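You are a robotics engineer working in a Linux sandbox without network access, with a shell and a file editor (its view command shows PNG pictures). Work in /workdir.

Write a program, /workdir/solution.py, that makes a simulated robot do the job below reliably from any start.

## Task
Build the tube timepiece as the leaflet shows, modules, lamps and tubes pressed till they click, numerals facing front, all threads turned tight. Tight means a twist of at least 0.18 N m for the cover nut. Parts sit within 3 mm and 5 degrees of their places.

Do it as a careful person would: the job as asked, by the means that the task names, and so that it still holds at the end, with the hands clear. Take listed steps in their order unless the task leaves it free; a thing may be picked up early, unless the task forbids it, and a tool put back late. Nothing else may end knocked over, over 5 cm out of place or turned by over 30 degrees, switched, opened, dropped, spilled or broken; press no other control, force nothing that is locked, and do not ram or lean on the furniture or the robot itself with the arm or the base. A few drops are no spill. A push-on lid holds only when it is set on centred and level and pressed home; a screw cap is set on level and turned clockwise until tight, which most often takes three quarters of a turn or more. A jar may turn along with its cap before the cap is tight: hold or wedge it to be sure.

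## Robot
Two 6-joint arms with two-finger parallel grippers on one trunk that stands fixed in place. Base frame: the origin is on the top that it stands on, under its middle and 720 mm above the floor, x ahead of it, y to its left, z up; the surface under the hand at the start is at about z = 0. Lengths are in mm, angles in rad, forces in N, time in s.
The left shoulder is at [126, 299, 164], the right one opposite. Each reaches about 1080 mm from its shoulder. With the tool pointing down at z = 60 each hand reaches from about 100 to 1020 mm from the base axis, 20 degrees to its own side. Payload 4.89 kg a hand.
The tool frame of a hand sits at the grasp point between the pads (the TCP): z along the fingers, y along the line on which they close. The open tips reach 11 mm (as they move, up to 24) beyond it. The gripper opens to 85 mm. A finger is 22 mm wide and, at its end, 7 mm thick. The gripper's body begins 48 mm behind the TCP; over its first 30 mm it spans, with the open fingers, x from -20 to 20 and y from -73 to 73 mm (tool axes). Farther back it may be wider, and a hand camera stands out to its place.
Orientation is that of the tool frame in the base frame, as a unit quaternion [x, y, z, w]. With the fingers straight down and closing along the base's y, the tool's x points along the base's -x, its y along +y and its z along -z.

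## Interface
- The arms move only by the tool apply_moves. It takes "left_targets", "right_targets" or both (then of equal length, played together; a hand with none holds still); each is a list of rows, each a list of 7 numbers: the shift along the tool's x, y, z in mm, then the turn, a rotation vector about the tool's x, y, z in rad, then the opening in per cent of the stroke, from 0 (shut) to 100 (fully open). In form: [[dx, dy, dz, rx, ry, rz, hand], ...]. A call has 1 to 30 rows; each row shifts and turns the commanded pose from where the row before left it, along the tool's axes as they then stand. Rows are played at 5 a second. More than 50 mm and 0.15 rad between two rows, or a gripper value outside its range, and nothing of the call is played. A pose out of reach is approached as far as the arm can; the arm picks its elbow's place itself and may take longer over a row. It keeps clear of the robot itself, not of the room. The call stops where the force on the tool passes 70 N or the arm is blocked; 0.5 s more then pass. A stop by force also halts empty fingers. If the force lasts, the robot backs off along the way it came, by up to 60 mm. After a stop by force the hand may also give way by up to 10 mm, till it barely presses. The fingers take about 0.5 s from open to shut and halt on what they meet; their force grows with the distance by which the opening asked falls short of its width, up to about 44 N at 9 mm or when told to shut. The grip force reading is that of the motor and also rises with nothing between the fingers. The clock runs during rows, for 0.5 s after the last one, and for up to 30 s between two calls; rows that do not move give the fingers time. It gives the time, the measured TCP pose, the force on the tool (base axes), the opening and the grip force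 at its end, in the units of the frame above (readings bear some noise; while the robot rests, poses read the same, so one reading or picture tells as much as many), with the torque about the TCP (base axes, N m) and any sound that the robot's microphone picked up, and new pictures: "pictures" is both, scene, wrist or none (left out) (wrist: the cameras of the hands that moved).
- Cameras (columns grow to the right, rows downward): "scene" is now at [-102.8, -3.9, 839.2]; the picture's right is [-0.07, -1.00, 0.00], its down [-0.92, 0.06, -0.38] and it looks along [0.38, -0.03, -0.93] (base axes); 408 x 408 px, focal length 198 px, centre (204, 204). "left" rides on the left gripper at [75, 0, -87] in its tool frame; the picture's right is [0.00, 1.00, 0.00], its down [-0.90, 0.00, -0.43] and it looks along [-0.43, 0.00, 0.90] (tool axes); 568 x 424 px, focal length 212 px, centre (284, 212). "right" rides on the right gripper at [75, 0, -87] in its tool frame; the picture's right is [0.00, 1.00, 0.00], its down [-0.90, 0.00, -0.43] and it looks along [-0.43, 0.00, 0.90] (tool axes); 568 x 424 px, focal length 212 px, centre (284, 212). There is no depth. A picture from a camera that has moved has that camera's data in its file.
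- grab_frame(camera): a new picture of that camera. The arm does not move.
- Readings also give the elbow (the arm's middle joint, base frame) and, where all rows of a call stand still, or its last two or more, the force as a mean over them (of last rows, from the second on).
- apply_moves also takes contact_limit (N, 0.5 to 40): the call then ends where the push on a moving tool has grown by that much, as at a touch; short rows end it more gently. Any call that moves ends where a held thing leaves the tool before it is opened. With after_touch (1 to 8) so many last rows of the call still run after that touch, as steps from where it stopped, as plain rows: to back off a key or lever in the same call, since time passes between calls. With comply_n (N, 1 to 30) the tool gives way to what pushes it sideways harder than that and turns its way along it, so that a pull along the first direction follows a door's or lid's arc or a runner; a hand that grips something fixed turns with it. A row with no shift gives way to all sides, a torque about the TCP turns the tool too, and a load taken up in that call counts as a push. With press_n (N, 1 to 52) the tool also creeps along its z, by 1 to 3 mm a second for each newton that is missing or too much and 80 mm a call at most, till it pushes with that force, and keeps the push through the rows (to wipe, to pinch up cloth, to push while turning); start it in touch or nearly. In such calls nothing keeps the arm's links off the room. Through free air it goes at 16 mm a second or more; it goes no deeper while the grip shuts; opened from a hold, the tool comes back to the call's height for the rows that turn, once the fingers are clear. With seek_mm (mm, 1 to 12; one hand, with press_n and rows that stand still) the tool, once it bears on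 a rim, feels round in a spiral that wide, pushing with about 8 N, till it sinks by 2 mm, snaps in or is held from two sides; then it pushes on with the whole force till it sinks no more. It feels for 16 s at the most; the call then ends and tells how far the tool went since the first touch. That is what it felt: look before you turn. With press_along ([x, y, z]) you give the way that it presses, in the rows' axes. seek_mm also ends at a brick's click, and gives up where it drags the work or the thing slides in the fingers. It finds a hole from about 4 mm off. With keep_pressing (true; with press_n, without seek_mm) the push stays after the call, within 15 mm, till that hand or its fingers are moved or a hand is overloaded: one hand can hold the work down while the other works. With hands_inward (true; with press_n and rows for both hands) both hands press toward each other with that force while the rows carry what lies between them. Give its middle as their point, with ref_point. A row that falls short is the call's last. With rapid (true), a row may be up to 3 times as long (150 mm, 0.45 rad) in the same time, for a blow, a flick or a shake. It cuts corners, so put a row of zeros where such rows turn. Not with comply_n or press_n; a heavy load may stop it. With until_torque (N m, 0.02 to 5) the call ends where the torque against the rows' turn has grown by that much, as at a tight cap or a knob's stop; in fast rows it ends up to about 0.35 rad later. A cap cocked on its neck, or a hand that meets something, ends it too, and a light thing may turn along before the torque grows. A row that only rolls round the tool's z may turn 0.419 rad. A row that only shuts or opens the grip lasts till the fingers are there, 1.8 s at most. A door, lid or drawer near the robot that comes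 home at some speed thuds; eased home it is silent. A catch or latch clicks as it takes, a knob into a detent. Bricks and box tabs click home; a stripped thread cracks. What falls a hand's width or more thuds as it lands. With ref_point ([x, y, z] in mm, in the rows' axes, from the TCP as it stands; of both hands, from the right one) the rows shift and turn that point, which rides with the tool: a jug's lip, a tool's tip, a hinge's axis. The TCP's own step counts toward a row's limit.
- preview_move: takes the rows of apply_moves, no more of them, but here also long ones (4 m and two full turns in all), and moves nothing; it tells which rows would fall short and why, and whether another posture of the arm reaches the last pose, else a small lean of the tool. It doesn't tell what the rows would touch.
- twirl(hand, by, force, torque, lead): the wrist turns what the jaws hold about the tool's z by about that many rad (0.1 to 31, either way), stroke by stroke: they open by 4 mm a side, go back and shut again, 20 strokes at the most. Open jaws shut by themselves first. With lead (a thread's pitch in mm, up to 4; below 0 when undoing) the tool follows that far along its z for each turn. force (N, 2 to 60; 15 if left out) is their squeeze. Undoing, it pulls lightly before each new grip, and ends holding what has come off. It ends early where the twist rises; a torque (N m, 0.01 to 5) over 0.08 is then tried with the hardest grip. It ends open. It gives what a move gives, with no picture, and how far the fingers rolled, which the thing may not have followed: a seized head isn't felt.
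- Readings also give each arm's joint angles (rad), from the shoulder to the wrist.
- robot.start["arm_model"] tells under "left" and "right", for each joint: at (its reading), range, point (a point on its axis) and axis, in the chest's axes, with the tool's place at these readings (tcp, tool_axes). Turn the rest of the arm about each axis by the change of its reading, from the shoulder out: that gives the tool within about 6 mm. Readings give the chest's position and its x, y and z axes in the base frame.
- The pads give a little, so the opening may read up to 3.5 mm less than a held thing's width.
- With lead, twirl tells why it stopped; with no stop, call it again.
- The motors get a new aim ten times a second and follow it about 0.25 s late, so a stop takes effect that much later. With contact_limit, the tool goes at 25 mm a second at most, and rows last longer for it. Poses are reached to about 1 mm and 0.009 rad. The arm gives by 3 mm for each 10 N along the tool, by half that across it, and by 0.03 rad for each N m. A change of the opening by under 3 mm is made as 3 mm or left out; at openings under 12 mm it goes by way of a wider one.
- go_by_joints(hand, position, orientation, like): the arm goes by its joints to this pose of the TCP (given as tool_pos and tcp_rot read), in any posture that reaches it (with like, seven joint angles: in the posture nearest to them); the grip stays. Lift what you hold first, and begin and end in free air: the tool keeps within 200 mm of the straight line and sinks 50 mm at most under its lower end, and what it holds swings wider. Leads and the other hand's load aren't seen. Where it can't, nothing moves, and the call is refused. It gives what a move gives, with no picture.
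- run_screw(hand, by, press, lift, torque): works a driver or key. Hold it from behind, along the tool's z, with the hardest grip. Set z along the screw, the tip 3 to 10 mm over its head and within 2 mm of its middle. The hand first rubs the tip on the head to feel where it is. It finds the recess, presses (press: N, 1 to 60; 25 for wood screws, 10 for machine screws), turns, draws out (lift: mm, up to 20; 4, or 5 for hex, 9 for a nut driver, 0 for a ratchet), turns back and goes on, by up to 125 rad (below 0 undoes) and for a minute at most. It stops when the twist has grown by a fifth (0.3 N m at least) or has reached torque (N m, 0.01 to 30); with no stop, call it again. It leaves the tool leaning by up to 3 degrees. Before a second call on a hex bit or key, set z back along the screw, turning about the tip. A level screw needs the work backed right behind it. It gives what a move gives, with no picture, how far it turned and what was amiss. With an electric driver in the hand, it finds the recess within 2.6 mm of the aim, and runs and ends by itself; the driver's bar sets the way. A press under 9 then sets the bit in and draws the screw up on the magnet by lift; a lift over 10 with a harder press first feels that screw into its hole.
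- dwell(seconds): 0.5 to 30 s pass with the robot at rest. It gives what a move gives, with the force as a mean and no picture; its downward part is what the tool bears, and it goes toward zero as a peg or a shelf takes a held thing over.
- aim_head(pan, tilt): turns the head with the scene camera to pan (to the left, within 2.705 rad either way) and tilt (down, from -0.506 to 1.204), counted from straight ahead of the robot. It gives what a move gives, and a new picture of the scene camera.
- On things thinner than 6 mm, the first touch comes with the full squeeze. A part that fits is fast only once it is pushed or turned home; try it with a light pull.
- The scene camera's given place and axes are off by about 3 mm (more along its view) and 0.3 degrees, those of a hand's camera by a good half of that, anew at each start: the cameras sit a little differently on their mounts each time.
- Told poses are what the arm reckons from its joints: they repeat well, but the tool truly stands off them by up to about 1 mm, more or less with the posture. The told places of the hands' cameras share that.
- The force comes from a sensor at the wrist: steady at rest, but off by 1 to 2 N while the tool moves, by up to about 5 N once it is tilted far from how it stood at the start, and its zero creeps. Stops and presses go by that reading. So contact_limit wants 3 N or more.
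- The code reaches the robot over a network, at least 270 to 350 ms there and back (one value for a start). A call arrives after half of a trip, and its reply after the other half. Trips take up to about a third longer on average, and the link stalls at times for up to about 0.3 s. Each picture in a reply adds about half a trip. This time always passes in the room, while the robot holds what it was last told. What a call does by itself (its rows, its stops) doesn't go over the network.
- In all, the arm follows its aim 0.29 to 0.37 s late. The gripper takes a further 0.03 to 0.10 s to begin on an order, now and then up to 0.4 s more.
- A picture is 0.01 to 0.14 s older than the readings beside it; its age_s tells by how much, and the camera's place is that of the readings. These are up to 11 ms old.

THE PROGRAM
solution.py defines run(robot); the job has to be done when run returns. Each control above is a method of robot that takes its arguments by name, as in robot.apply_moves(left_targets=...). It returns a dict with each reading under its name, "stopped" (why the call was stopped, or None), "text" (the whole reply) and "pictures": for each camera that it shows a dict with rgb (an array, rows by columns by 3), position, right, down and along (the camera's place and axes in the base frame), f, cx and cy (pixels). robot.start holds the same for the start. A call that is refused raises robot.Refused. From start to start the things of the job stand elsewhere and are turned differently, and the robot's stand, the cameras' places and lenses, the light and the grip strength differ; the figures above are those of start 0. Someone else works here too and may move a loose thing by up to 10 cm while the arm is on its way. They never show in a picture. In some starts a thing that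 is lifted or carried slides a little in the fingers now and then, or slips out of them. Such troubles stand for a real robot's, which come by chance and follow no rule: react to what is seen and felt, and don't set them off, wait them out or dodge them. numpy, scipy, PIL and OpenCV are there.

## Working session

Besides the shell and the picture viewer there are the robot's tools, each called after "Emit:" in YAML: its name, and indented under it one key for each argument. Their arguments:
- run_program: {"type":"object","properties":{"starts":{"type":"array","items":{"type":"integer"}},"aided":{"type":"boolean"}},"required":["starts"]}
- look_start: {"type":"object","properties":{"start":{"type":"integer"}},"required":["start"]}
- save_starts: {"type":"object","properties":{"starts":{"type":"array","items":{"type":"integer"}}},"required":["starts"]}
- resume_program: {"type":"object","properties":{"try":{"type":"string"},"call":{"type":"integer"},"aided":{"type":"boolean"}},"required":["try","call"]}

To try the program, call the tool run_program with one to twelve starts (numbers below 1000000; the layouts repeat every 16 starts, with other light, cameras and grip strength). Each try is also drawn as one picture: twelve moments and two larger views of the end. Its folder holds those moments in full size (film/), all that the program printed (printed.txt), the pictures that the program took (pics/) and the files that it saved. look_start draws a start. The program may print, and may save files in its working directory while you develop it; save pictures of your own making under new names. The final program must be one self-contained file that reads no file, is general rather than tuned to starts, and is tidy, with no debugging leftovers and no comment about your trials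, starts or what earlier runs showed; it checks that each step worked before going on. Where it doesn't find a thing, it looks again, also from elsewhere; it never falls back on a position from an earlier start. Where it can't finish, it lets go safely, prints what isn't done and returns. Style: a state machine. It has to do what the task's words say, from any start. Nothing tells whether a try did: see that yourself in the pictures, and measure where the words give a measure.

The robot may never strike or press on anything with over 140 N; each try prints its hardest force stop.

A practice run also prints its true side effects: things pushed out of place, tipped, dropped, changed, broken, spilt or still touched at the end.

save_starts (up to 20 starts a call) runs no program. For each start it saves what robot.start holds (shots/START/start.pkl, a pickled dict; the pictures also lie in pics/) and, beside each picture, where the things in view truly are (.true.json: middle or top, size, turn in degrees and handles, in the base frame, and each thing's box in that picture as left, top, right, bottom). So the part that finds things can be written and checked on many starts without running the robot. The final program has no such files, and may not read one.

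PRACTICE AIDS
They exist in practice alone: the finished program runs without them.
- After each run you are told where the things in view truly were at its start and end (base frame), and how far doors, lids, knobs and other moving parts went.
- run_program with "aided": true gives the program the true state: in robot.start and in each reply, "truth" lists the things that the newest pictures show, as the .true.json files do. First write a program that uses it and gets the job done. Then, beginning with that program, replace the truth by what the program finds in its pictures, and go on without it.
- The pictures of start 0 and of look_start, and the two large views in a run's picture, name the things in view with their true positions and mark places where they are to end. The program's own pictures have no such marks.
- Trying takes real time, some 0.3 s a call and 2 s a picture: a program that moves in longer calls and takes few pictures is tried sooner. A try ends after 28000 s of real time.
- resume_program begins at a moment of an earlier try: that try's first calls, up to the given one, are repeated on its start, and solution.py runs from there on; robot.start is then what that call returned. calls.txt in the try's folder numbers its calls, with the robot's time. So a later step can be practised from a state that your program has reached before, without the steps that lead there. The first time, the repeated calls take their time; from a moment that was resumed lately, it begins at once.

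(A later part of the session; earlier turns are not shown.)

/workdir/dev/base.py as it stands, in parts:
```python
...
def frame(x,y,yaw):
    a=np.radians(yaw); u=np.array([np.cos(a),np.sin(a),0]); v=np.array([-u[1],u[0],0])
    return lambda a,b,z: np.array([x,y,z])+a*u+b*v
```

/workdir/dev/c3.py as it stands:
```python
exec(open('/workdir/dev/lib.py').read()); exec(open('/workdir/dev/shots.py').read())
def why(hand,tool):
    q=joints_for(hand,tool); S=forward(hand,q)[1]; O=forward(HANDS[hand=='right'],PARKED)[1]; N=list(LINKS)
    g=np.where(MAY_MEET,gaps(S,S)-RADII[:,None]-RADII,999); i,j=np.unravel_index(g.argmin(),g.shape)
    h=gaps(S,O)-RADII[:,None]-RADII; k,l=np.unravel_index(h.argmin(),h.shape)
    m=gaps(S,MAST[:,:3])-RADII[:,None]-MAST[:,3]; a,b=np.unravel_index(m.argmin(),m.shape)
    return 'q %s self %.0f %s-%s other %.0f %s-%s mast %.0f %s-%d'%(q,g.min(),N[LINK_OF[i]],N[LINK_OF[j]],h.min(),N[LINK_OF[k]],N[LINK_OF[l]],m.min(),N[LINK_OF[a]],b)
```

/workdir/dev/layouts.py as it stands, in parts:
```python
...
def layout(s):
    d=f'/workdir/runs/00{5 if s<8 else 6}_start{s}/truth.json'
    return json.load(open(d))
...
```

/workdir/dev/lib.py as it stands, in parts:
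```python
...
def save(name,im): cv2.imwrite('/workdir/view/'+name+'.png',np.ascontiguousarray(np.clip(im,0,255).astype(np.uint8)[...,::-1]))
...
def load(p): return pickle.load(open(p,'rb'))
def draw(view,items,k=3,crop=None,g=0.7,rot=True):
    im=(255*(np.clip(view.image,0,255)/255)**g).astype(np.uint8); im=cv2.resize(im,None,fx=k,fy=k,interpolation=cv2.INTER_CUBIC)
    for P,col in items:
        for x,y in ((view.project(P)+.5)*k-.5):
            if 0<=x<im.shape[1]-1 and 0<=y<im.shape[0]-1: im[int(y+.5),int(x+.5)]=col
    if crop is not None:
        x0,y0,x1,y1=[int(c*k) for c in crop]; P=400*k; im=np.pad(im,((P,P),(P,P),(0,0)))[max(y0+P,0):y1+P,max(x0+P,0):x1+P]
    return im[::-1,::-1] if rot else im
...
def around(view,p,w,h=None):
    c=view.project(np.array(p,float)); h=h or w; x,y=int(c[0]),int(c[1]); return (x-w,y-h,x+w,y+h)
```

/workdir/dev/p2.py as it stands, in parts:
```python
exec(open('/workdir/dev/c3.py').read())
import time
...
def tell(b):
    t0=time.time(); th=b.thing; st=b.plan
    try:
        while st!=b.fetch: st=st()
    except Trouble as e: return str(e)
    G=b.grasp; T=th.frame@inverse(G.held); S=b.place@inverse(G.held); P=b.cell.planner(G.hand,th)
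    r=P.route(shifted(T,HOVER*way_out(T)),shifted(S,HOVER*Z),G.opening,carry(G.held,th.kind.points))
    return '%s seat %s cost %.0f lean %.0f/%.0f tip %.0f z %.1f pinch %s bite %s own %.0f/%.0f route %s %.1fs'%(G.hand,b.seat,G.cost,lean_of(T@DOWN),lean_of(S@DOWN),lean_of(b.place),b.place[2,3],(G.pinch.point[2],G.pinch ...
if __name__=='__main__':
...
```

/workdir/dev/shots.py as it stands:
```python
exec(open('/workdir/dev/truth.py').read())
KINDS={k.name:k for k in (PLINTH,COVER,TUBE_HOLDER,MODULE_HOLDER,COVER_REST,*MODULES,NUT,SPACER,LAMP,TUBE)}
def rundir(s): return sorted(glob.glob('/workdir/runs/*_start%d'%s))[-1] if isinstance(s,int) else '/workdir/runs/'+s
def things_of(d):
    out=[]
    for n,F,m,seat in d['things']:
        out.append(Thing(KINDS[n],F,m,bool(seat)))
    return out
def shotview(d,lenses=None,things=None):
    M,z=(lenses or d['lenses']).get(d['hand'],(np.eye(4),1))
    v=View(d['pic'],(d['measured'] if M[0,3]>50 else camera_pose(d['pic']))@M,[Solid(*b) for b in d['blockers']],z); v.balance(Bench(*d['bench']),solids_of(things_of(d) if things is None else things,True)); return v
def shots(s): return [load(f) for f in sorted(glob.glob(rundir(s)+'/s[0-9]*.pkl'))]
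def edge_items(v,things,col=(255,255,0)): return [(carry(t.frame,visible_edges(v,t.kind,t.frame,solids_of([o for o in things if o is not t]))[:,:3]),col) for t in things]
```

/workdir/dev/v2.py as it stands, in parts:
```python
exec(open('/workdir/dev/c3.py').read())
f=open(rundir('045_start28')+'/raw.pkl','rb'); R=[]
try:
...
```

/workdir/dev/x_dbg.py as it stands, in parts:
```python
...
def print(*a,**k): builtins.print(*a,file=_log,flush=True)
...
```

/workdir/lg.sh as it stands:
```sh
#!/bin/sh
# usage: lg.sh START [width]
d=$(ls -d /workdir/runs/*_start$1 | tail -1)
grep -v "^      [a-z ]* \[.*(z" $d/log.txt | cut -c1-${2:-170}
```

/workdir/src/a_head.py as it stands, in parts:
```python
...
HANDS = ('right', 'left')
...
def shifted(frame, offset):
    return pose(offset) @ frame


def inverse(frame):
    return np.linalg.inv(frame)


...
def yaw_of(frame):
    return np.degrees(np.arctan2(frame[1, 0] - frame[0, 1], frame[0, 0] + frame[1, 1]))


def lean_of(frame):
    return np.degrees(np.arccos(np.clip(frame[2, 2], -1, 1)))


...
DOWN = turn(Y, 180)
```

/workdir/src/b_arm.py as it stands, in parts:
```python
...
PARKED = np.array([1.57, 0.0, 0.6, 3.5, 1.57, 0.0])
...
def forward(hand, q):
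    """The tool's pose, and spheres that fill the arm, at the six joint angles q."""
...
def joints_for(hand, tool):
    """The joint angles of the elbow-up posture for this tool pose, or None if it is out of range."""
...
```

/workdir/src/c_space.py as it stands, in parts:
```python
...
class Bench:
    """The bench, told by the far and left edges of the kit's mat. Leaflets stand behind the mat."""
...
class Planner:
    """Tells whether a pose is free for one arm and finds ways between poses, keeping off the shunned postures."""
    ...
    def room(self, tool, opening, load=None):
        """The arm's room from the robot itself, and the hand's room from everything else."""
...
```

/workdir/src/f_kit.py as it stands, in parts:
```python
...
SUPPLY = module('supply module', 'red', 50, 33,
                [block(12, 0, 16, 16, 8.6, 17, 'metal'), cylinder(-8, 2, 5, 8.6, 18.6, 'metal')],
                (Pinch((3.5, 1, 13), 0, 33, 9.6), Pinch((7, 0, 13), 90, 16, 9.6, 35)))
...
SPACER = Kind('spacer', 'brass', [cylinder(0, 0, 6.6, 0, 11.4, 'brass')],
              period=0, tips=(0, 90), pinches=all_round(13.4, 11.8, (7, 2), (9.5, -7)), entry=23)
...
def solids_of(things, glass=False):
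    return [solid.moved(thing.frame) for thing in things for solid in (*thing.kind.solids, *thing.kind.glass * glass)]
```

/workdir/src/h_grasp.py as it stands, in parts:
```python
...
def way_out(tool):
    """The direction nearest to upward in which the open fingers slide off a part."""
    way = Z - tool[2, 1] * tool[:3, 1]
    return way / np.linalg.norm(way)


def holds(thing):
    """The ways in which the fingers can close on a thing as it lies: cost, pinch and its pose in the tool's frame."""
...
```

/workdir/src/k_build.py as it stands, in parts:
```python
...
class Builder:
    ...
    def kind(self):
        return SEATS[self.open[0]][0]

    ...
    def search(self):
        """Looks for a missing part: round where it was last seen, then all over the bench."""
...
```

View /workdir/view/a.png

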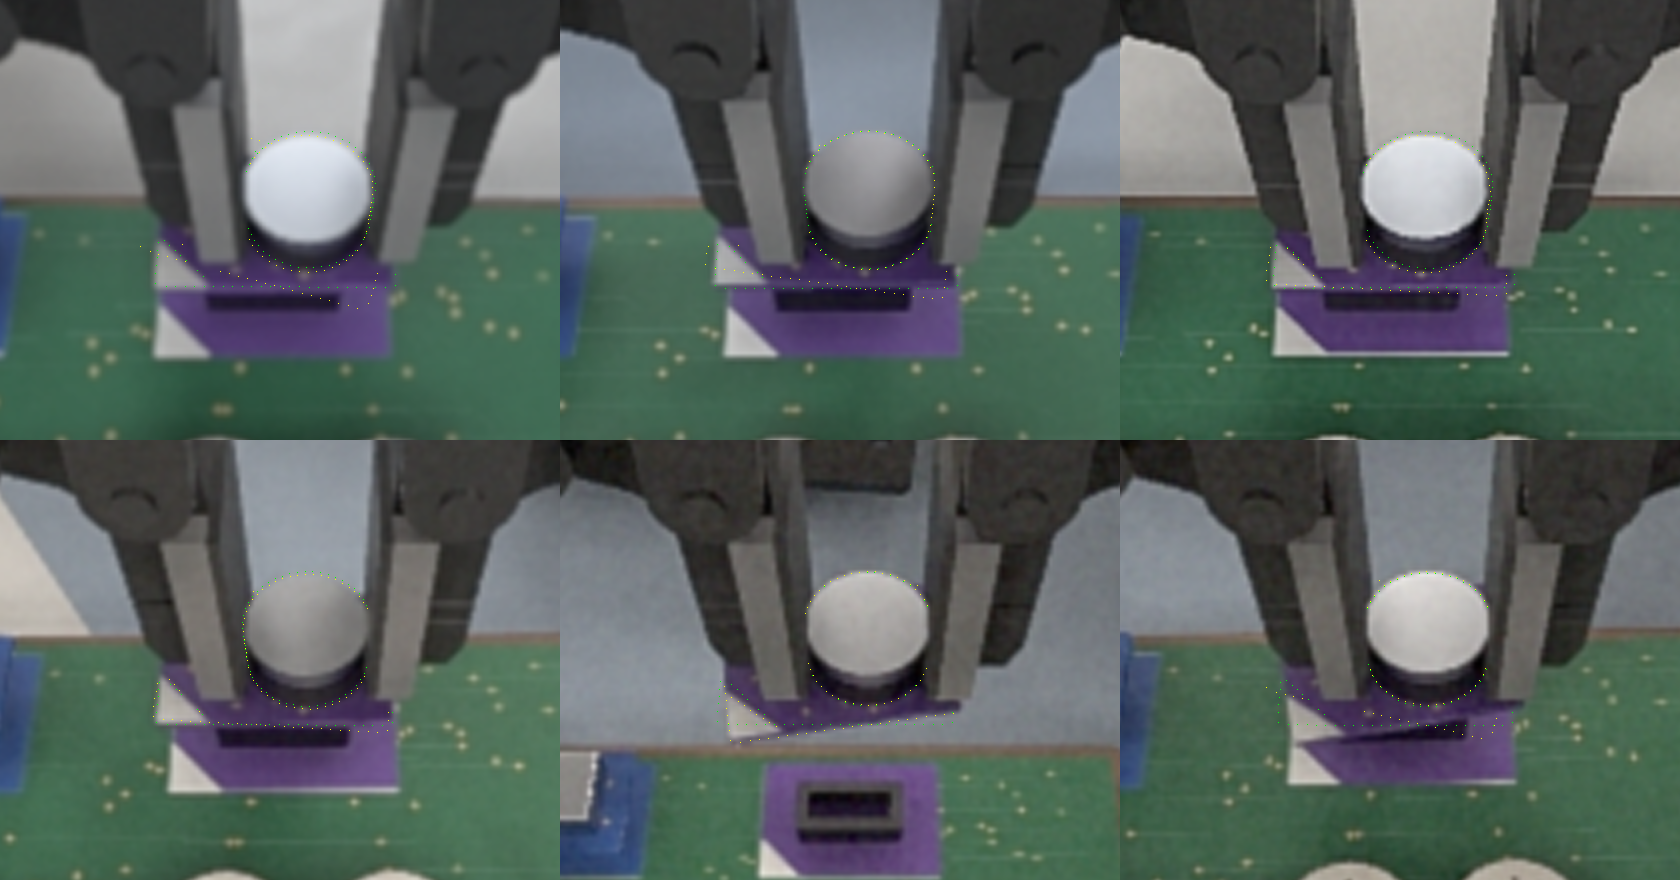

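```bash
cd /workdir && cat dev/p2.py | cut -c1-240; ./lg.sh 26 150 | grep -B4 -A12 -m1 "no way to take" | grep -v "^   shot"; cat > dev/v6.py <<'E'
exec(open('/workdir/dev/c3.py').read())
d=shots('045_start24')[15]; th=things_of(d); print(d['bench']); 
for t in th: print(t.kind.name,t.frame[:3,3].round(),round(yaw_of(t.frame)),round(lean_of(t.frame)),end='; ')
T=[t for t in th if t.kind is SUPPLY][0]; print(T.frame, T.bottom)
H=list(holds(T)); print(len(H),Counter((p.azimuth,p.width) for _,p,_ in H))
for hand in HANDS:
    P=Planner(hand,PARKED,Bench(*d['bench']),solids_of([t for t in th if t is not T],True))
    for c,p,h in sorted(H,key=lambda h:h[0])[:8]:
        tool=T.frame@inverse(h); print(hand,'%.0f'%c,p.width,'lean %.0f'%lean_of(tool@DOWN),[np.round(P.room(shifted(tool,z*way_out(tool)),p.width+8)).tolist() for z in (0,5,14,55)])
v=shotview(d); save('a',draw(v,edge_items(v,th),3,around(v,T.middle,130,100)))
E
python3 dev/v6.py
```

```text
exec(open('/workdir/dev/c3.py').read())
import time
class FakeArm:
    def __init__(s,h): s.hand=h; s.joints=PARKED; s.aim=forward(h,PARKED)[0]; s.opening=40
def builder(bench,things,open_from=0):
    b=object.__new__(Builder); c=b.cell=object.__new__(Cell); c.arms={h:FakeArm(h) for h in HANDS}; c.arm=c.arms['right']; c.parked={'left'}; c.shunned=[]
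    c.chart=Chart(bench); c.chart.floor=0; c.chart.things=things; b.open=list(range(open_from,16)); b.failed=[]; b.grasp=None; b.patience=300
    return b
def tell(b):
    t0=time.time(); th=b.thing; st=b.plan
    try:
        while st!=b.fetch: st=st()
    except Trouble as e: return str(e)
    G=b.grasp; T=th.frame@inverse(G.held); S=b.place@inverse(G.held); P=b.cell.planner(G.hand,th)
    r=P.route(shifted(T,HOVER*way_out(T)),shifted(S,HOVER*Z),G.opening,carry(G.held,th.kind.points))
    return '%s seat %s cost %.0f lean %.0f/%.0f tip %.0f z %.1f pinch %s bite %s own %.0f/%.0f route %s %.1fs'%(G.hand,b.seat,G.cost,lean_of(T@DOWN),lean_of(S@DOWN),lean_of(b.place),b.place[2,3],(G.pinch.point[2],G.pinch.floor),(carry(G.hel
if __name__=='__main__':
  for s,kind,first in ((20,LAMP,9),(27,LAMP,8),(29,SPACER,4)):
    D=shots('040_start%d'%s); d=[d for d in D if not d['load']][-1]
    b=builder(Bench(*d['bench']),things_of(d),first)
    for th in b.chart.loose(kind):
        b.thing=th; print(s,th.kind.name,th.frame[:3,3],lean_of(th.frame).round(),tell(b))
      balk left refused [147. 498.  78.] [-1.36  0.02  2.46  1.42  1.84 -0.15] [-12.  46.]
[plan_detour] t 373.3 call 229 cpu 0.9 left seat None cost 210 lean 62/62 open 26
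      balk left refused [154. 489.  78.] [-0.82  0.02  2.48  1.48  2.06 -0.28] [-13.  13.]
[plan_detour] t 373.3 call 230 cpu 2.7 left seat None cost 210 lean 62/62 open 26
plan_detour: no way to take the spacer
[recover] t 415.5 call 232 cpu 0.0 
[locate] t 424.9 call 240 cpu 0.8 spacer [140.61 486.     0.  ] y0 t0 m0.87
[locate] t 435.8 call 248 cpu 0.9 spacer [245.93 518.04  -0.  ] y0 t0 m0.85
[plan] t 435.8 call 248 cpu 0.4 left seat 4 cost 41 lean 12/12 open 26
      hover 0.7904471295886359 [ 0.24 -0.71  0.  ] 0.0
      weight 0.8
[take] t 454.0 call 259 cpu 0.0 
(394.0, 420.0)
plinth [142.  33.   0.] 101 0; tube holder [313. 299.  -0.] -85 0; cover [331.  11.  12.] 93 0; cover rest [331.  11.   0.] 93 0; tube [281. 372.   7.] -85 0; tube [331. 377.   7.] -85 0; tube [286. 322.   7.] -85 0; tube [335. 328.   7.] -85 0; tube [289. 273.   7.] -85 0; tube [341. 277.   7.] -85 0; module holder [ 331. -415.    0.] -72 0; controller module [ 349. -361.    7.] -83 0; timekeeper module [ 323. -238.    2.] -136 38; nut [ 271. -322.    0.] 0 0; nut [ 148. -371.    0.] 0 0; lamp [293. 224.   7.] 0 0; lamp [346. 227.   7.] 0 0; spacer [ 181. -458.    7.] 155 90; spacer [ 139. -305.   -0.] 0 0; supply module [ 355. -481.    3.] -70 12; [[   0.34    0.94    0.04  354.52]
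 [  -0.92    0.34   -0.21 -481.13]
 [  -0.21    0.03    0.98    2.75]
 [   0.      0.      0.      1.  ]] -0.7615093178592418
32 Counter({(90, 16): 16, (0, 33): 14, (0, 50): 2})
right 18 33 lean 12 [[34.0, -6.0], [35.0, -2.0], [37.0, 7.0], [49.0, 14.0]]
right 18 33 lean 12 [[34.0, -30.0], [35.0, -31.0], [37.0, -31.0], [49.0, -34.0]]
right 28 33 lean 13 [[26.0, -6.0], [28.0, -3.0], [30.0, 6.0], [42.0, 31.0]]
right 28 33 lean 13 [[26.0, -22.0], [28.0, -23.0], [30.0, -23.0], [42.0, -26.0]]
right 34 33 lean 13 [[40.0, -6.0], [41.0, -4.0], [44.0, -5.0], [54.0, -2.0]]
right 34 33 lean 13 [[40.0, -34.0], [41.0, -34.0], [44.0, -35.0], [54.0, -38.0]]
right 42 33 lean 17 [[19.0, -6.0], [21.0, -3.0], [23.0, 6.0], [35.0, 34.0]]
right 42 33 lean 17 [[19.0, -14.0], [21.0, -14.0], [23.0, -15.0], [35.0, -18.0]]
left 18 33 lean 12 [[-99.0, -99.0], [-99.0, -99.0], [-99.0, -99.0], [-99.0, -99.0]]
left 18 33 lean 12 [[-99.0, -99.0], [-99.0, -99.0], [-99.0, -99.0], [-99.0, -99.0]]
left 28 33 lean 13 [[-99.0, -99.0], [-99.0, -99.0], [-99.0, -99.0], [-99.0, -99.0]]
left 28 33 lean 13 [[-99.0, -99.0], [-99.0, -99.0], [-99.0, -99.0], [-99.0, -99.0]]
left 34 33 lean 13 [[-99.0, -99.0], [-99.0, -99.0], [-99.0, -99.0], [-99.0, -99.0]]
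left 34 33 lean 13 [[-99.0, -99.0], [-99.0, -99.0], [-99.0, -99.0], [-99.0, -99.0]]
left 42 33 lean 17 [[-99.0, -99.0], [-99.0, -99.0], [-99.0, -99.0], [-99.0, -99.0]]
left 42 33 lean 17 [[-99.0, -99.0], [-99.0, -99.0], [-99.0, -99.0], [-99.0, -99.0]]
```

View /workdir/view/a.png

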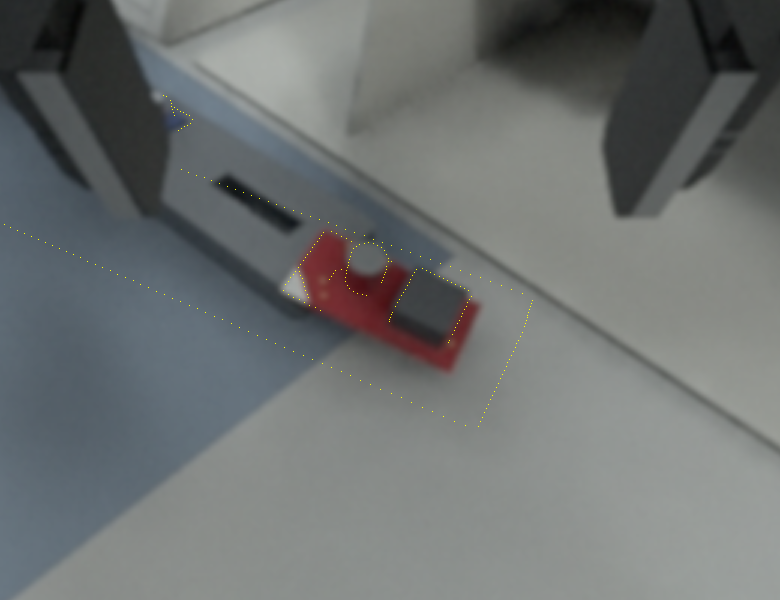

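```bash
cd /workdir && cat > dev/v7.py <<'E'
exec(open('/workdir/dev/c3.py').read())
last=None
for i,d in enumerate(shots('045_start26')[:60]):
    T=sorted([(t['centre'],t['tilt']) for t in d['truth'] if t['name']=='cover spacer'])
    if T and T!=last and not d['load']: print(i,T,[t.frame[:2,3].round() for t in things_of(d) if t.kind is SPACER])
    last=T or last
print([(t['name'],t['centre']) for t in layout(10) if 'spacer' in t['name'] or 'nut' in t['name']])
E
python3 dev/v7.py | head -20; ./lg.sh 26 120 | grep "locate.*spacer\|plan\|balk" | sed -n 4,30p
```

```text
1 [([141.0, 486.0, 6.0], 0)] []
2 [([141.0, 486.0, 6.0], 0), ([246.0, 517.0, 6.0], 0)] []
7 [([246.0, 517.0, 6.0], 0)] []
8 [([141.0, 486.0, 6.0], 0), ([246.0, 517.0, 6.0], 0)] []
9 [([246.0, 517.0, 6.0], 0)] []
10 [([141.0, 486.0, 6.0], 0), ([246.0, 517.0, 6.0], 0)] []
12 [([246.0, 517.0, 6.0], 0)] [array([141., 486.]), array([246., 517.])]
19 [([141.0, 486.0, 6.0], 0), ([246.0, 517.0, 6.0], 0)] [array([141., 486.]), array([246., 517.])]
20 [([246.0, 517.0, 6.0], 0)] [array([141., 486.]), array([246., 517.])]
25 [([246.0, 517.0, 6.0], 0)] [array([141., 486.]), array([246., 517.])]
31 [([141.0, 486.0, 6.0], 0), ([246.0, 517.0, 6.0], 0)] [array([141., 486.]), array([246., 517.])]
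34 [([96.0, 543.0, 6.0], 0), ([246.0, 517.0, 6.0], 0)] [array([246., 517.]), array([141., 486.])]
35 [([246.0, 517.0, 6.0], 0)] [array([246., 517.])]
36 [([96.0, 543.0, 6.0], 0), ([246.0, 517.0, 6.0], 0)] [array([246., 517.])]
40 [([296.0, 242.0, 34.0], 0)] [array([295., 242.])]
42 [([96.0, 543.0, 6.0], 0)] [array([295., 242.])]
46 [([96.0, 543.0, 6.0], 0), ([296.0, 242.0, 34.0], 0)] [array([295., 242.]), array([ 96., 544.])]
50 [([57.0, 211.0, 34.0], 0)] [array([296., 242.]), array([ 58., 211.])]
[('cover spacer', [246.0, 517.0, 6.0]), ('cover nut', [179.0, 445.0, 8.0]), ('cover spacer', [141.0, 485.0, 6.0]), ('long spacer', [285.0, -240.0, 13.0])]
[locate] t 373.3 call 199 cpu 0.7 spacer [140.61 486.     0.  ] y0 t0 m0.87
[plan] t 373.3 call 199 cpu 0.7 left seat 4 cost 158 lean 42/42 open 26
      balk left refused [150.42 507.2   69.5 ] [-1.42 -0.34  2.59  1.6   1.81  2.85] [-0. 35.]
      balk left refused [147. 492.  83.] [-1.26 -0.36  2.58  1.54  1.88  2.78] [-9. 47.]
[plan] t 373.3 call 201 cpu 0.9 left seat 4 cost 163 lean 42/42 open 26
      balk left refused [149. 491.  83.] [-1.09 -0.36  2.59  1.57  1.94  2.7 ] [-9. 47.]
[plan] t 373.3 call 202 cpu 0.8 left seat 3 cost 163 lean 42/42 open 26
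      balk left refused [149. 491.  83.] [-1.09 -0.36  2.59  1.57  1.94 -0.45] [-9. 47.]
[plan] t 373.3 call 203 cpu 0.7 left seat 3 cost 164 lean 48/48 open 26
      balk left refused [150.61 505.03  81.14] [-1.22 -0.24  2.53  1.55  1.9  -0.05] [-0. 43.]
      balk left refused [149. 494.  82.] [-1.22 -0.23  2.54  1.52  1.89 -0.3 ] [-7. 47.]
[plan] t 373.3 call 205 cpu 0.7 left seat 4 cost 164 lean 48/48 open 26
      balk left refused [149. 494.  82.] [-1.22 -0.23  2.54  1.52  1.89  2.84] [-7. 47.]
[plan] t 373.3 call 206 cpu 0.7 left seat 3 cost 169 lean 48/48 open 26
      balk left refused [150. 492.  82.] [-1.06 -0.24  2.55  1.55  1.96 -0.37] [-9. 47.]
[plan] t 373.3 call 207 cpu 0.7 left seat 4 cost 169 lean 48/48 open 26
      balk left refused [150. 492.  82.] [-1.06 -0.24  2.55  1.55  1.96  2.77] [-9. 47.]
[plan] t 373.3 call 208 cpu 0.7 left seat 3 cost 185 lean 48/48 open 26
      balk left refused [146.05 519.89  79.56] [-1.36 -0.25  2.53  1.57  1.87  0.3 ] [ 2. 43.]
      balk left refused [136.14 523.53  87.04] [-1.49 -0.29  2.53  1.52  1.85  0.13] [ 1. 51.]
      balk left refused [146. 496.  82.] [-1.4  -0.25  2.54  1.49  1.83 -0.24] [-12.  47.]
[plan] t 373.3 call 211 cpu 0.7 left seat 4 cost 185 lean 48/48 open 26
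      balk left refused [148.46 504.78  73.33] [-1.46 -0.27  2.56  1.55  1.8   2.9 ] [-11.  38.]
      balk left refused [146. 496.  82.] [-1.4  -0.25  2.54  1.49  1.83  2.9 ] [-15.  47.]
[plan] t 373.3 call 213 cpu 0.7 left seat 3 cost 190 lean 48/48 open 26
      balk left refused [152. 489.  82.] [-0.89 -0.25  2.57  1.58  2.02 -0.45] [-13.  47.]
[plan] t 373.3 call 214 cpu 0.6 left seat 4 cost 191 lean 48/48 open 26
```

```bash
cd /workdir && cat src/b_arm.py; cat > dev/v8.py <<'E'
exec(open('/workdir/dev/c3.py').read())
f=open(rundir('045_start26')+'/raw.pkl','rb'); R=[]
try:
    while 1: R.append(pickle.load(f))
except EOFError: pass
for c,n,k,r in R:
    if c in(200,201,205,214,229,230): print(c,n,r['text'][:420].replace('\n',' | '))
E
python3 dev/v8.py
```

```text
# ---------------------------------------------------------------- the arms' geometry

SHOULDER = np.array([60.0, -420.0, 164.0])
CAMERA = np.array([75.0, 0.0, -87.0])
MIRROR = {'right': np.diag([1.0, 1, 1, 1]), 'left': np.diag([1.0, -1, 1, 1])}
JOINT_LOW = np.array([-2.9, -1.55, 0.25, -1.05, 0.3, -3.0])
JOINT_HIGH = np.array([2.9, 1.85, 2.76, 4.6, 2.84, 3.0])
PARKED = np.array([1.57, 0.0, 0.6, 3.5, 1.57, 0.0])
LINKS = {'foot': (75, 2), 'column': (60, 3), 'shoulder': (60, 3), 'upper': (50, 10), 'elbow': (55, 3),
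         'fore': (38, 11), 'wrist1': (40, 4), 'wrist2': (40, 4), 'gripper': (40, 6), 'knuckles': (23, 5),
         'pads': (11, 3), 'camera': (20, 2)}
LINK_OF = np.repeat(np.arange(len(LINKS)), [count for _, count in LINKS.values()])
RADII = np.array([radius for radius, _ in LINKS.values()], float)[LINK_OF]
WIDER = RADII + np.array([0, 0, 6, 12, 18, 0, 0, 0, 0, 0, 0, 0])[LINK_OF]
ALONG = np.concatenate([np.linspace(0, 1, count) for _, count in LINKS.values()])[:, None]
MAY_MEET = np.array([5, 5, 5, 6, 8, 8, 99, 99, 99, 99, 99, 99])[LINK_OF][:, None] <= LINK_OF
MAST = np.vstack([[[0, 0, 0, 45], [0, 0, 40, 45], [-110, 0, 840, 70]],
                  np.linspace([-50, 0, 90, 20], [-130, 0, 800, 20], 24)])


def forward(hand, q):
    """The tool's pose, and spheres that fill the arm, at the six joint angles q."""
    ahead = np.array([np.cos(q[0]), np.sin(q[0]), 0])
    side = np.array([-ahead[1], ahead[0], 0])
    pitch = q[1] + q[2] - q[3] + np.pi / 2
    upper, fore, wrist, level = (np.sin(a) * ahead + np.cos(a) * Z
                                 for a in (q[1], q[1] + q[2], pitch, pitch + np.pi / 2))
    shoulder = SHOULDER + 138 * side
    elbow = shoulder + 425 * upper - 131 * side
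    first = elbow + 392 * fore
    second = first + 127 * side
    third = second + 100 * wrist
    z = level * np.sin(q[4]) + side * np.cos(q[4])
    x = (side * np.sin(q[4]) - level * np.cos(q[4])) * np.sin(q[5]) - wrist * np.cos(q[5])
    y = (side * np.sin(q[4]) - level * np.cos(q[4])) * np.cos(q[5]) + wrist * np.sin(q[5])
    tcp = third + 242 * z
    ends = np.array([
        (SHOULDER - 164 * Z, SHOULDER - 100 * Z), (SHOULDER - 100 * Z, SHOULDER + 20 * Z),
        (shoulder - 100 * side, shoulder + 20 * side), (shoulder, shoulder + 400 * upper),
        (elbow + 20 * side, elbow + 140 * side), (elbow, first), (first - 20 * side, second),
        (second - 20 * wrist, third), (third - 20 * z, tcp - 85 * z),
        (tcp - 50 * (z + y), tcp - 50 * (z - y)), (tcp + 10 * z - 18 * y, tcp + 10 * z + 18 * y),
        (tcp + 80 * x - 100 * z - 10 * y, tcp + 80 * x - 100 * z + 10 * y)])[LINK_OF]
    mirror = MIRROR[hand]
    spheres = (ends[:, 0] + ALONG * (ends[:, 1] - ends[:, 0])) @ mirror[:3, :3]
    return mirror @ pose(tcp, np.column_stack([x, y, z])) @ mirror, spheres


def joints_for(hand, tool):
    """The joint angles of the elbow-up posture for this tool pose, or None if it is out of range."""
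    tool = MIRROR[hand] @ tool @ MIRROR[hand]
    x, z = tool[:3, 0], tool[:3, 2]
    third = tool[:3, 3] - 242 * z - SHOULDER
    radius = np.hypot(third[0], third[1])
    if radius < 150:
        return None
    heading = wrap(np.arctan2(third[1], third[0]) - np.arcsin(134 / radius), 2 * np.pi)
    ahead = np.array([np.cos(heading), np.sin(heading), 0])
    side = np.array([-ahead[1], ahead[0], 0])
    swing = np.arccos(np.clip(z @ side, -1, 1))
    pitch = np.arctan2(z @ ahead, z[2]) - np.pi / 2
    wrist = np.sin(pitch) * ahead + np.cos(pitch) * Z
    level = np.cos(pitch) * ahead - np.sin(pitch) * Z
    first = third - 100 * wrist
    cosine = ((first @ ahead) ** 2 + first[2] ** 2 - 425 ** 2 - 392 ** 2) / (2 * 425 * 392)
    if abs(cosine) > 1:
        return None
    bend = np.arccos(cosine)
    lift = np.arctan2(first @ ahead, first[2]) - np.arctan2(392 * np.sin(bend), 425 + 392 * cosine)
    roll = np.arctan2(x @ (side * np.sin(swing) - level * np.cos(swing)), -x @ wrist)
    q = np.array([heading, lift, bend, (lift + bend + np.pi / 2 - pitch + 1.3) % (2 * np.pi) - 1.3, swing, roll])
    return q if np.all((q >= JOINT_LOW) & (q <= JOINT_HIGH)) else None


def gaps(a, b):
    return np.sqrt(np.maximum((a * a).sum(1)[:, None] + (b * b).sum(1) - 2 * a @ b.T, 0))


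def self_clearance(spheres, others):
    """How much room an arm has beyond what the robot keeps from itself."""
    return min((gaps(spheres, spheres) - WIDER[:, None] - RADII)[MAY_MEET].min() - 30,
               (gaps(spheres, others) - RADII[:, None] - RADII).min() - 35,
               (gaps(spheres, MAST[:, :3]) - WIDER[:, None] - MAST[:, 3]).min() - 26)
200 preview_move left hand would fall short: row 2, 3, 4 (row 2: the arm would meet the robot's body; short by 6.0 mm and 0.07 rad; another posture of the arm reaches the last pose)
201 preview_move left hand would fall short: row 10 (row 10: the arm would meet the robot's body; short by 12.0 mm and 0.035 rad; another posture of the arm reaches the last pose)
205 preview_move left hand would fall short: row 17, 18, 19 (row 17: the arm would meet the robot's body; short by 13.0 mm and 0.052 rad; another posture of the arm reaches the last pose)
214 preview_move left hand would fall short: row 17, 18, 19 (row 17: the arm would meet the robot's body; short by 8.0 mm and 0.227 rad; another posture of the arm reaches the last pose)
229 preview_move left hand would fall short: row 16, 17, 18 (row 16: the arm would meet the robot's body; short by 20.0 mm and 0.052 rad; another posture of the arm reaches the last pose)
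230 preview_move left hand would fall short: row 16, 17, 18 (row 16: the arm would meet the robot's body; short by 9.0 mm and 0.192 rad; another posture of the arm reaches the last pose)
```

```bash
cd /workdir && cat > dev/v9.py <<'E'
exec(open('/workdir/dev/c3.py').read())
d=shots('045_start26')[32]; th=things_of(d); print(d['bench'])
T=[t for t in th if t.kind is SPACER and t.frame[0,3]<200][0]
H=list(holds(T))
for hand in HANDS:
    P=Planner(hand,PARKED,Bench(*d['bench']),solids_of([t for t in th if t is not T],True)); out=[]
    for c,p,h in H:
        tool=T.frame@inverse(h); r=np.array([P.room(shifted(tool,z*way_out(tool)),p.width+8) for z in (0,30,55)]).min(0)
        if r[1]>0: out.append((r[0],c,p.firm,tool,r))
    out.sort(key=lambda o:-o[0])
    for o in out[:4]: print(hand,o[4].round(),'cost %.0f'%o[1],o[2],'lean %.0f'%lean_of(o[3]@DOWN),o[3][:3,2],why(hand,o[3]))
E
python3 dev/v9.py
```

```text
(390.0, 920.0)
left [-6.  1.] cost 134 False lean 62 [-0.62 -0.62 -0.47] q [-1.17  0.21  2.5   1.66  1.91 -0.19] self 25 foot-pads other 648 elbow-wrist1 mast 304 foot-0
left [-7.  2.] cost 130 True lean 62 [-0.62 -0.62 -0.47] q [-1.17  0.21  2.5   1.66  1.91 -0.19] self 25 foot-pads other 646 elbow-wrist1 mast 304 foot-0
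left [-7.  2.] cost 120 False lean 55 [-0.58 -0.58 -0.57] q [-1.19  0.09  2.56  1.72  1.9  -0.24] self 25 foot-pads other 601 elbow-wrist1 mast 304 foot-0
left [-7.  2.] cost 103 True lean 48 [-0.53 -0.53 -0.67] q [-1.22 -0.05  2.61  1.78  1.89 -0.3 ] self 24 foot-pads other 554 elbow-wrist1 mast 304 foot-0
```

```bash
cd /workdir && cat >> dev/v9.py <<'E'
out=[]
for c,p,h in H:
    tool=T.frame@inverse(h)
    if joints_for('right',tool) is not None: out.append((P0:=Planner('right',PARKED,Bench(*d['bench']),[]).room(tool,22),c,tool))
out.sort(key=lambda o:-o[0][0]); print(len(out))
for o in out[:5]: print(np.round(o[0]),'cost %.0f'%o[1],'lean %.0f'%lean_of(o[2]@DOWN),o[2][:3,2],why('right',o[2]))
f=open(rundir('045_start26')+'/raw.pkl','rb'); R=[]
try:
    while 1: R.append(pickle.load(f))
except EOFError: pass
import re
for l in open(rundir('045_start26')+'/log.txt'):
    m=re.search(r'balk left refused \[(.*?)\] \[(.*?)\]',l)
    if m and np.random.rand()<0.3: q=np.array(m[2].split(),float); T=forward('left',q)[0]; print(T[:3,3].round(),why('left',T)[:70])
E
python3 dev/v9.py | tail -n +6
```

```text
464
[-25. -99.] cost 134 lean 62 [-0.85  0.23 -0.47] q [1.08 1.35 0.44 1.38 0.54 1.11] self 71 fore-gripper other 10 pads-foot mast 101 upper-7
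[-25. -99.] cost 134 lean 62 [-0.85  0.23 -0.47] q [ 1.08  1.35  0.44  1.38  0.54 -2.03] self 71 fore-gripper other 10 pads-foot mast 101 upper-7
[-25. -99.] cost 130 lean 62 [-0.85  0.23 -0.47] q [ 1.08  1.34  0.44  1.38  0.54 -2.03] self 71 fore-gripper other 10 pads-foot mast 100 upper-7
[-25. -99.] cost 130 lean 62 [-0.85  0.23 -0.47] q [1.08 1.34 0.44 1.38 0.54 1.11] self 71 fore-gripper other 10 pads-foot mast 100 upper-7
[-25. -99.] cost 120 lean 55 [-0.79  0.21 -0.57] q [ 1.1   1.3   0.49  1.5   0.64 -1.93] self 72 fore-gripper other 10 pads-foot mast 97 upper-8
[147. 492.  83.] q [-1.26 -0.36  2.58  1.54  1.88  2.78] self 20 foot-pads other 467 el
[148. 488.  82.] q [-1.09 -0.36  2.59  1.57  1.94  2.7 ] self 18 foot-pads other 453 el
[149. 494.  81.] q [-1.22 -0.23  2.54  1.52  1.89 -0.3 ] self 22 foot-pads other 495 el
[149. 494.  81.] q [-1.22 -0.23  2.54  1.52  1.89  2.84] self 22 foot-pads other 495 el
[149. 493.  82.] q [-1.06 -0.24  2.55  1.55  1.96  2.77] self 21 foot-pads other 477 el
[149. 507.  74.] q [-1.46 -0.27  2.56  1.55  1.8   2.9 ] self 27 foot-pads other 509 el
[151. 486.  80.] q [-0.89 -0.25  2.57  1.58  2.02  2.69] self 15 foot-pads other 464 el
[151. 498.  78.] q [-1.17  0.03  2.45  1.44  1.91 -0.19] self 26 foot-pads other 575 el
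[155. 499.  81.] q [-1.02 -0.02  2.46  1.47  1.97 -0.01] self 30 foot-pads other 539 el
[146. 516.  76.] q [-1.35 -0.13  2.5   1.53  1.87  0.26] self 29 foot-pads other 541 el
[138. 525.  83.] q [-1.47 -0.16  2.49  1.5   1.85  0.17] self 32 foot-pads other 543 el
[147. 498.  80.] q [-1.37 -0.11  2.5   1.46  1.84 -0.19] self 19 foot-pads other 550 el
[154. 490.  79.] q [-0.85 -0.11  2.52  1.54  2.04 -0.36] self 19 foot-pads other 495 el
[148. 498.  78.] q [-1.36  0.02  2.46  1.42  1.84 -0.15] self 19 foot-pads other 596 el
```

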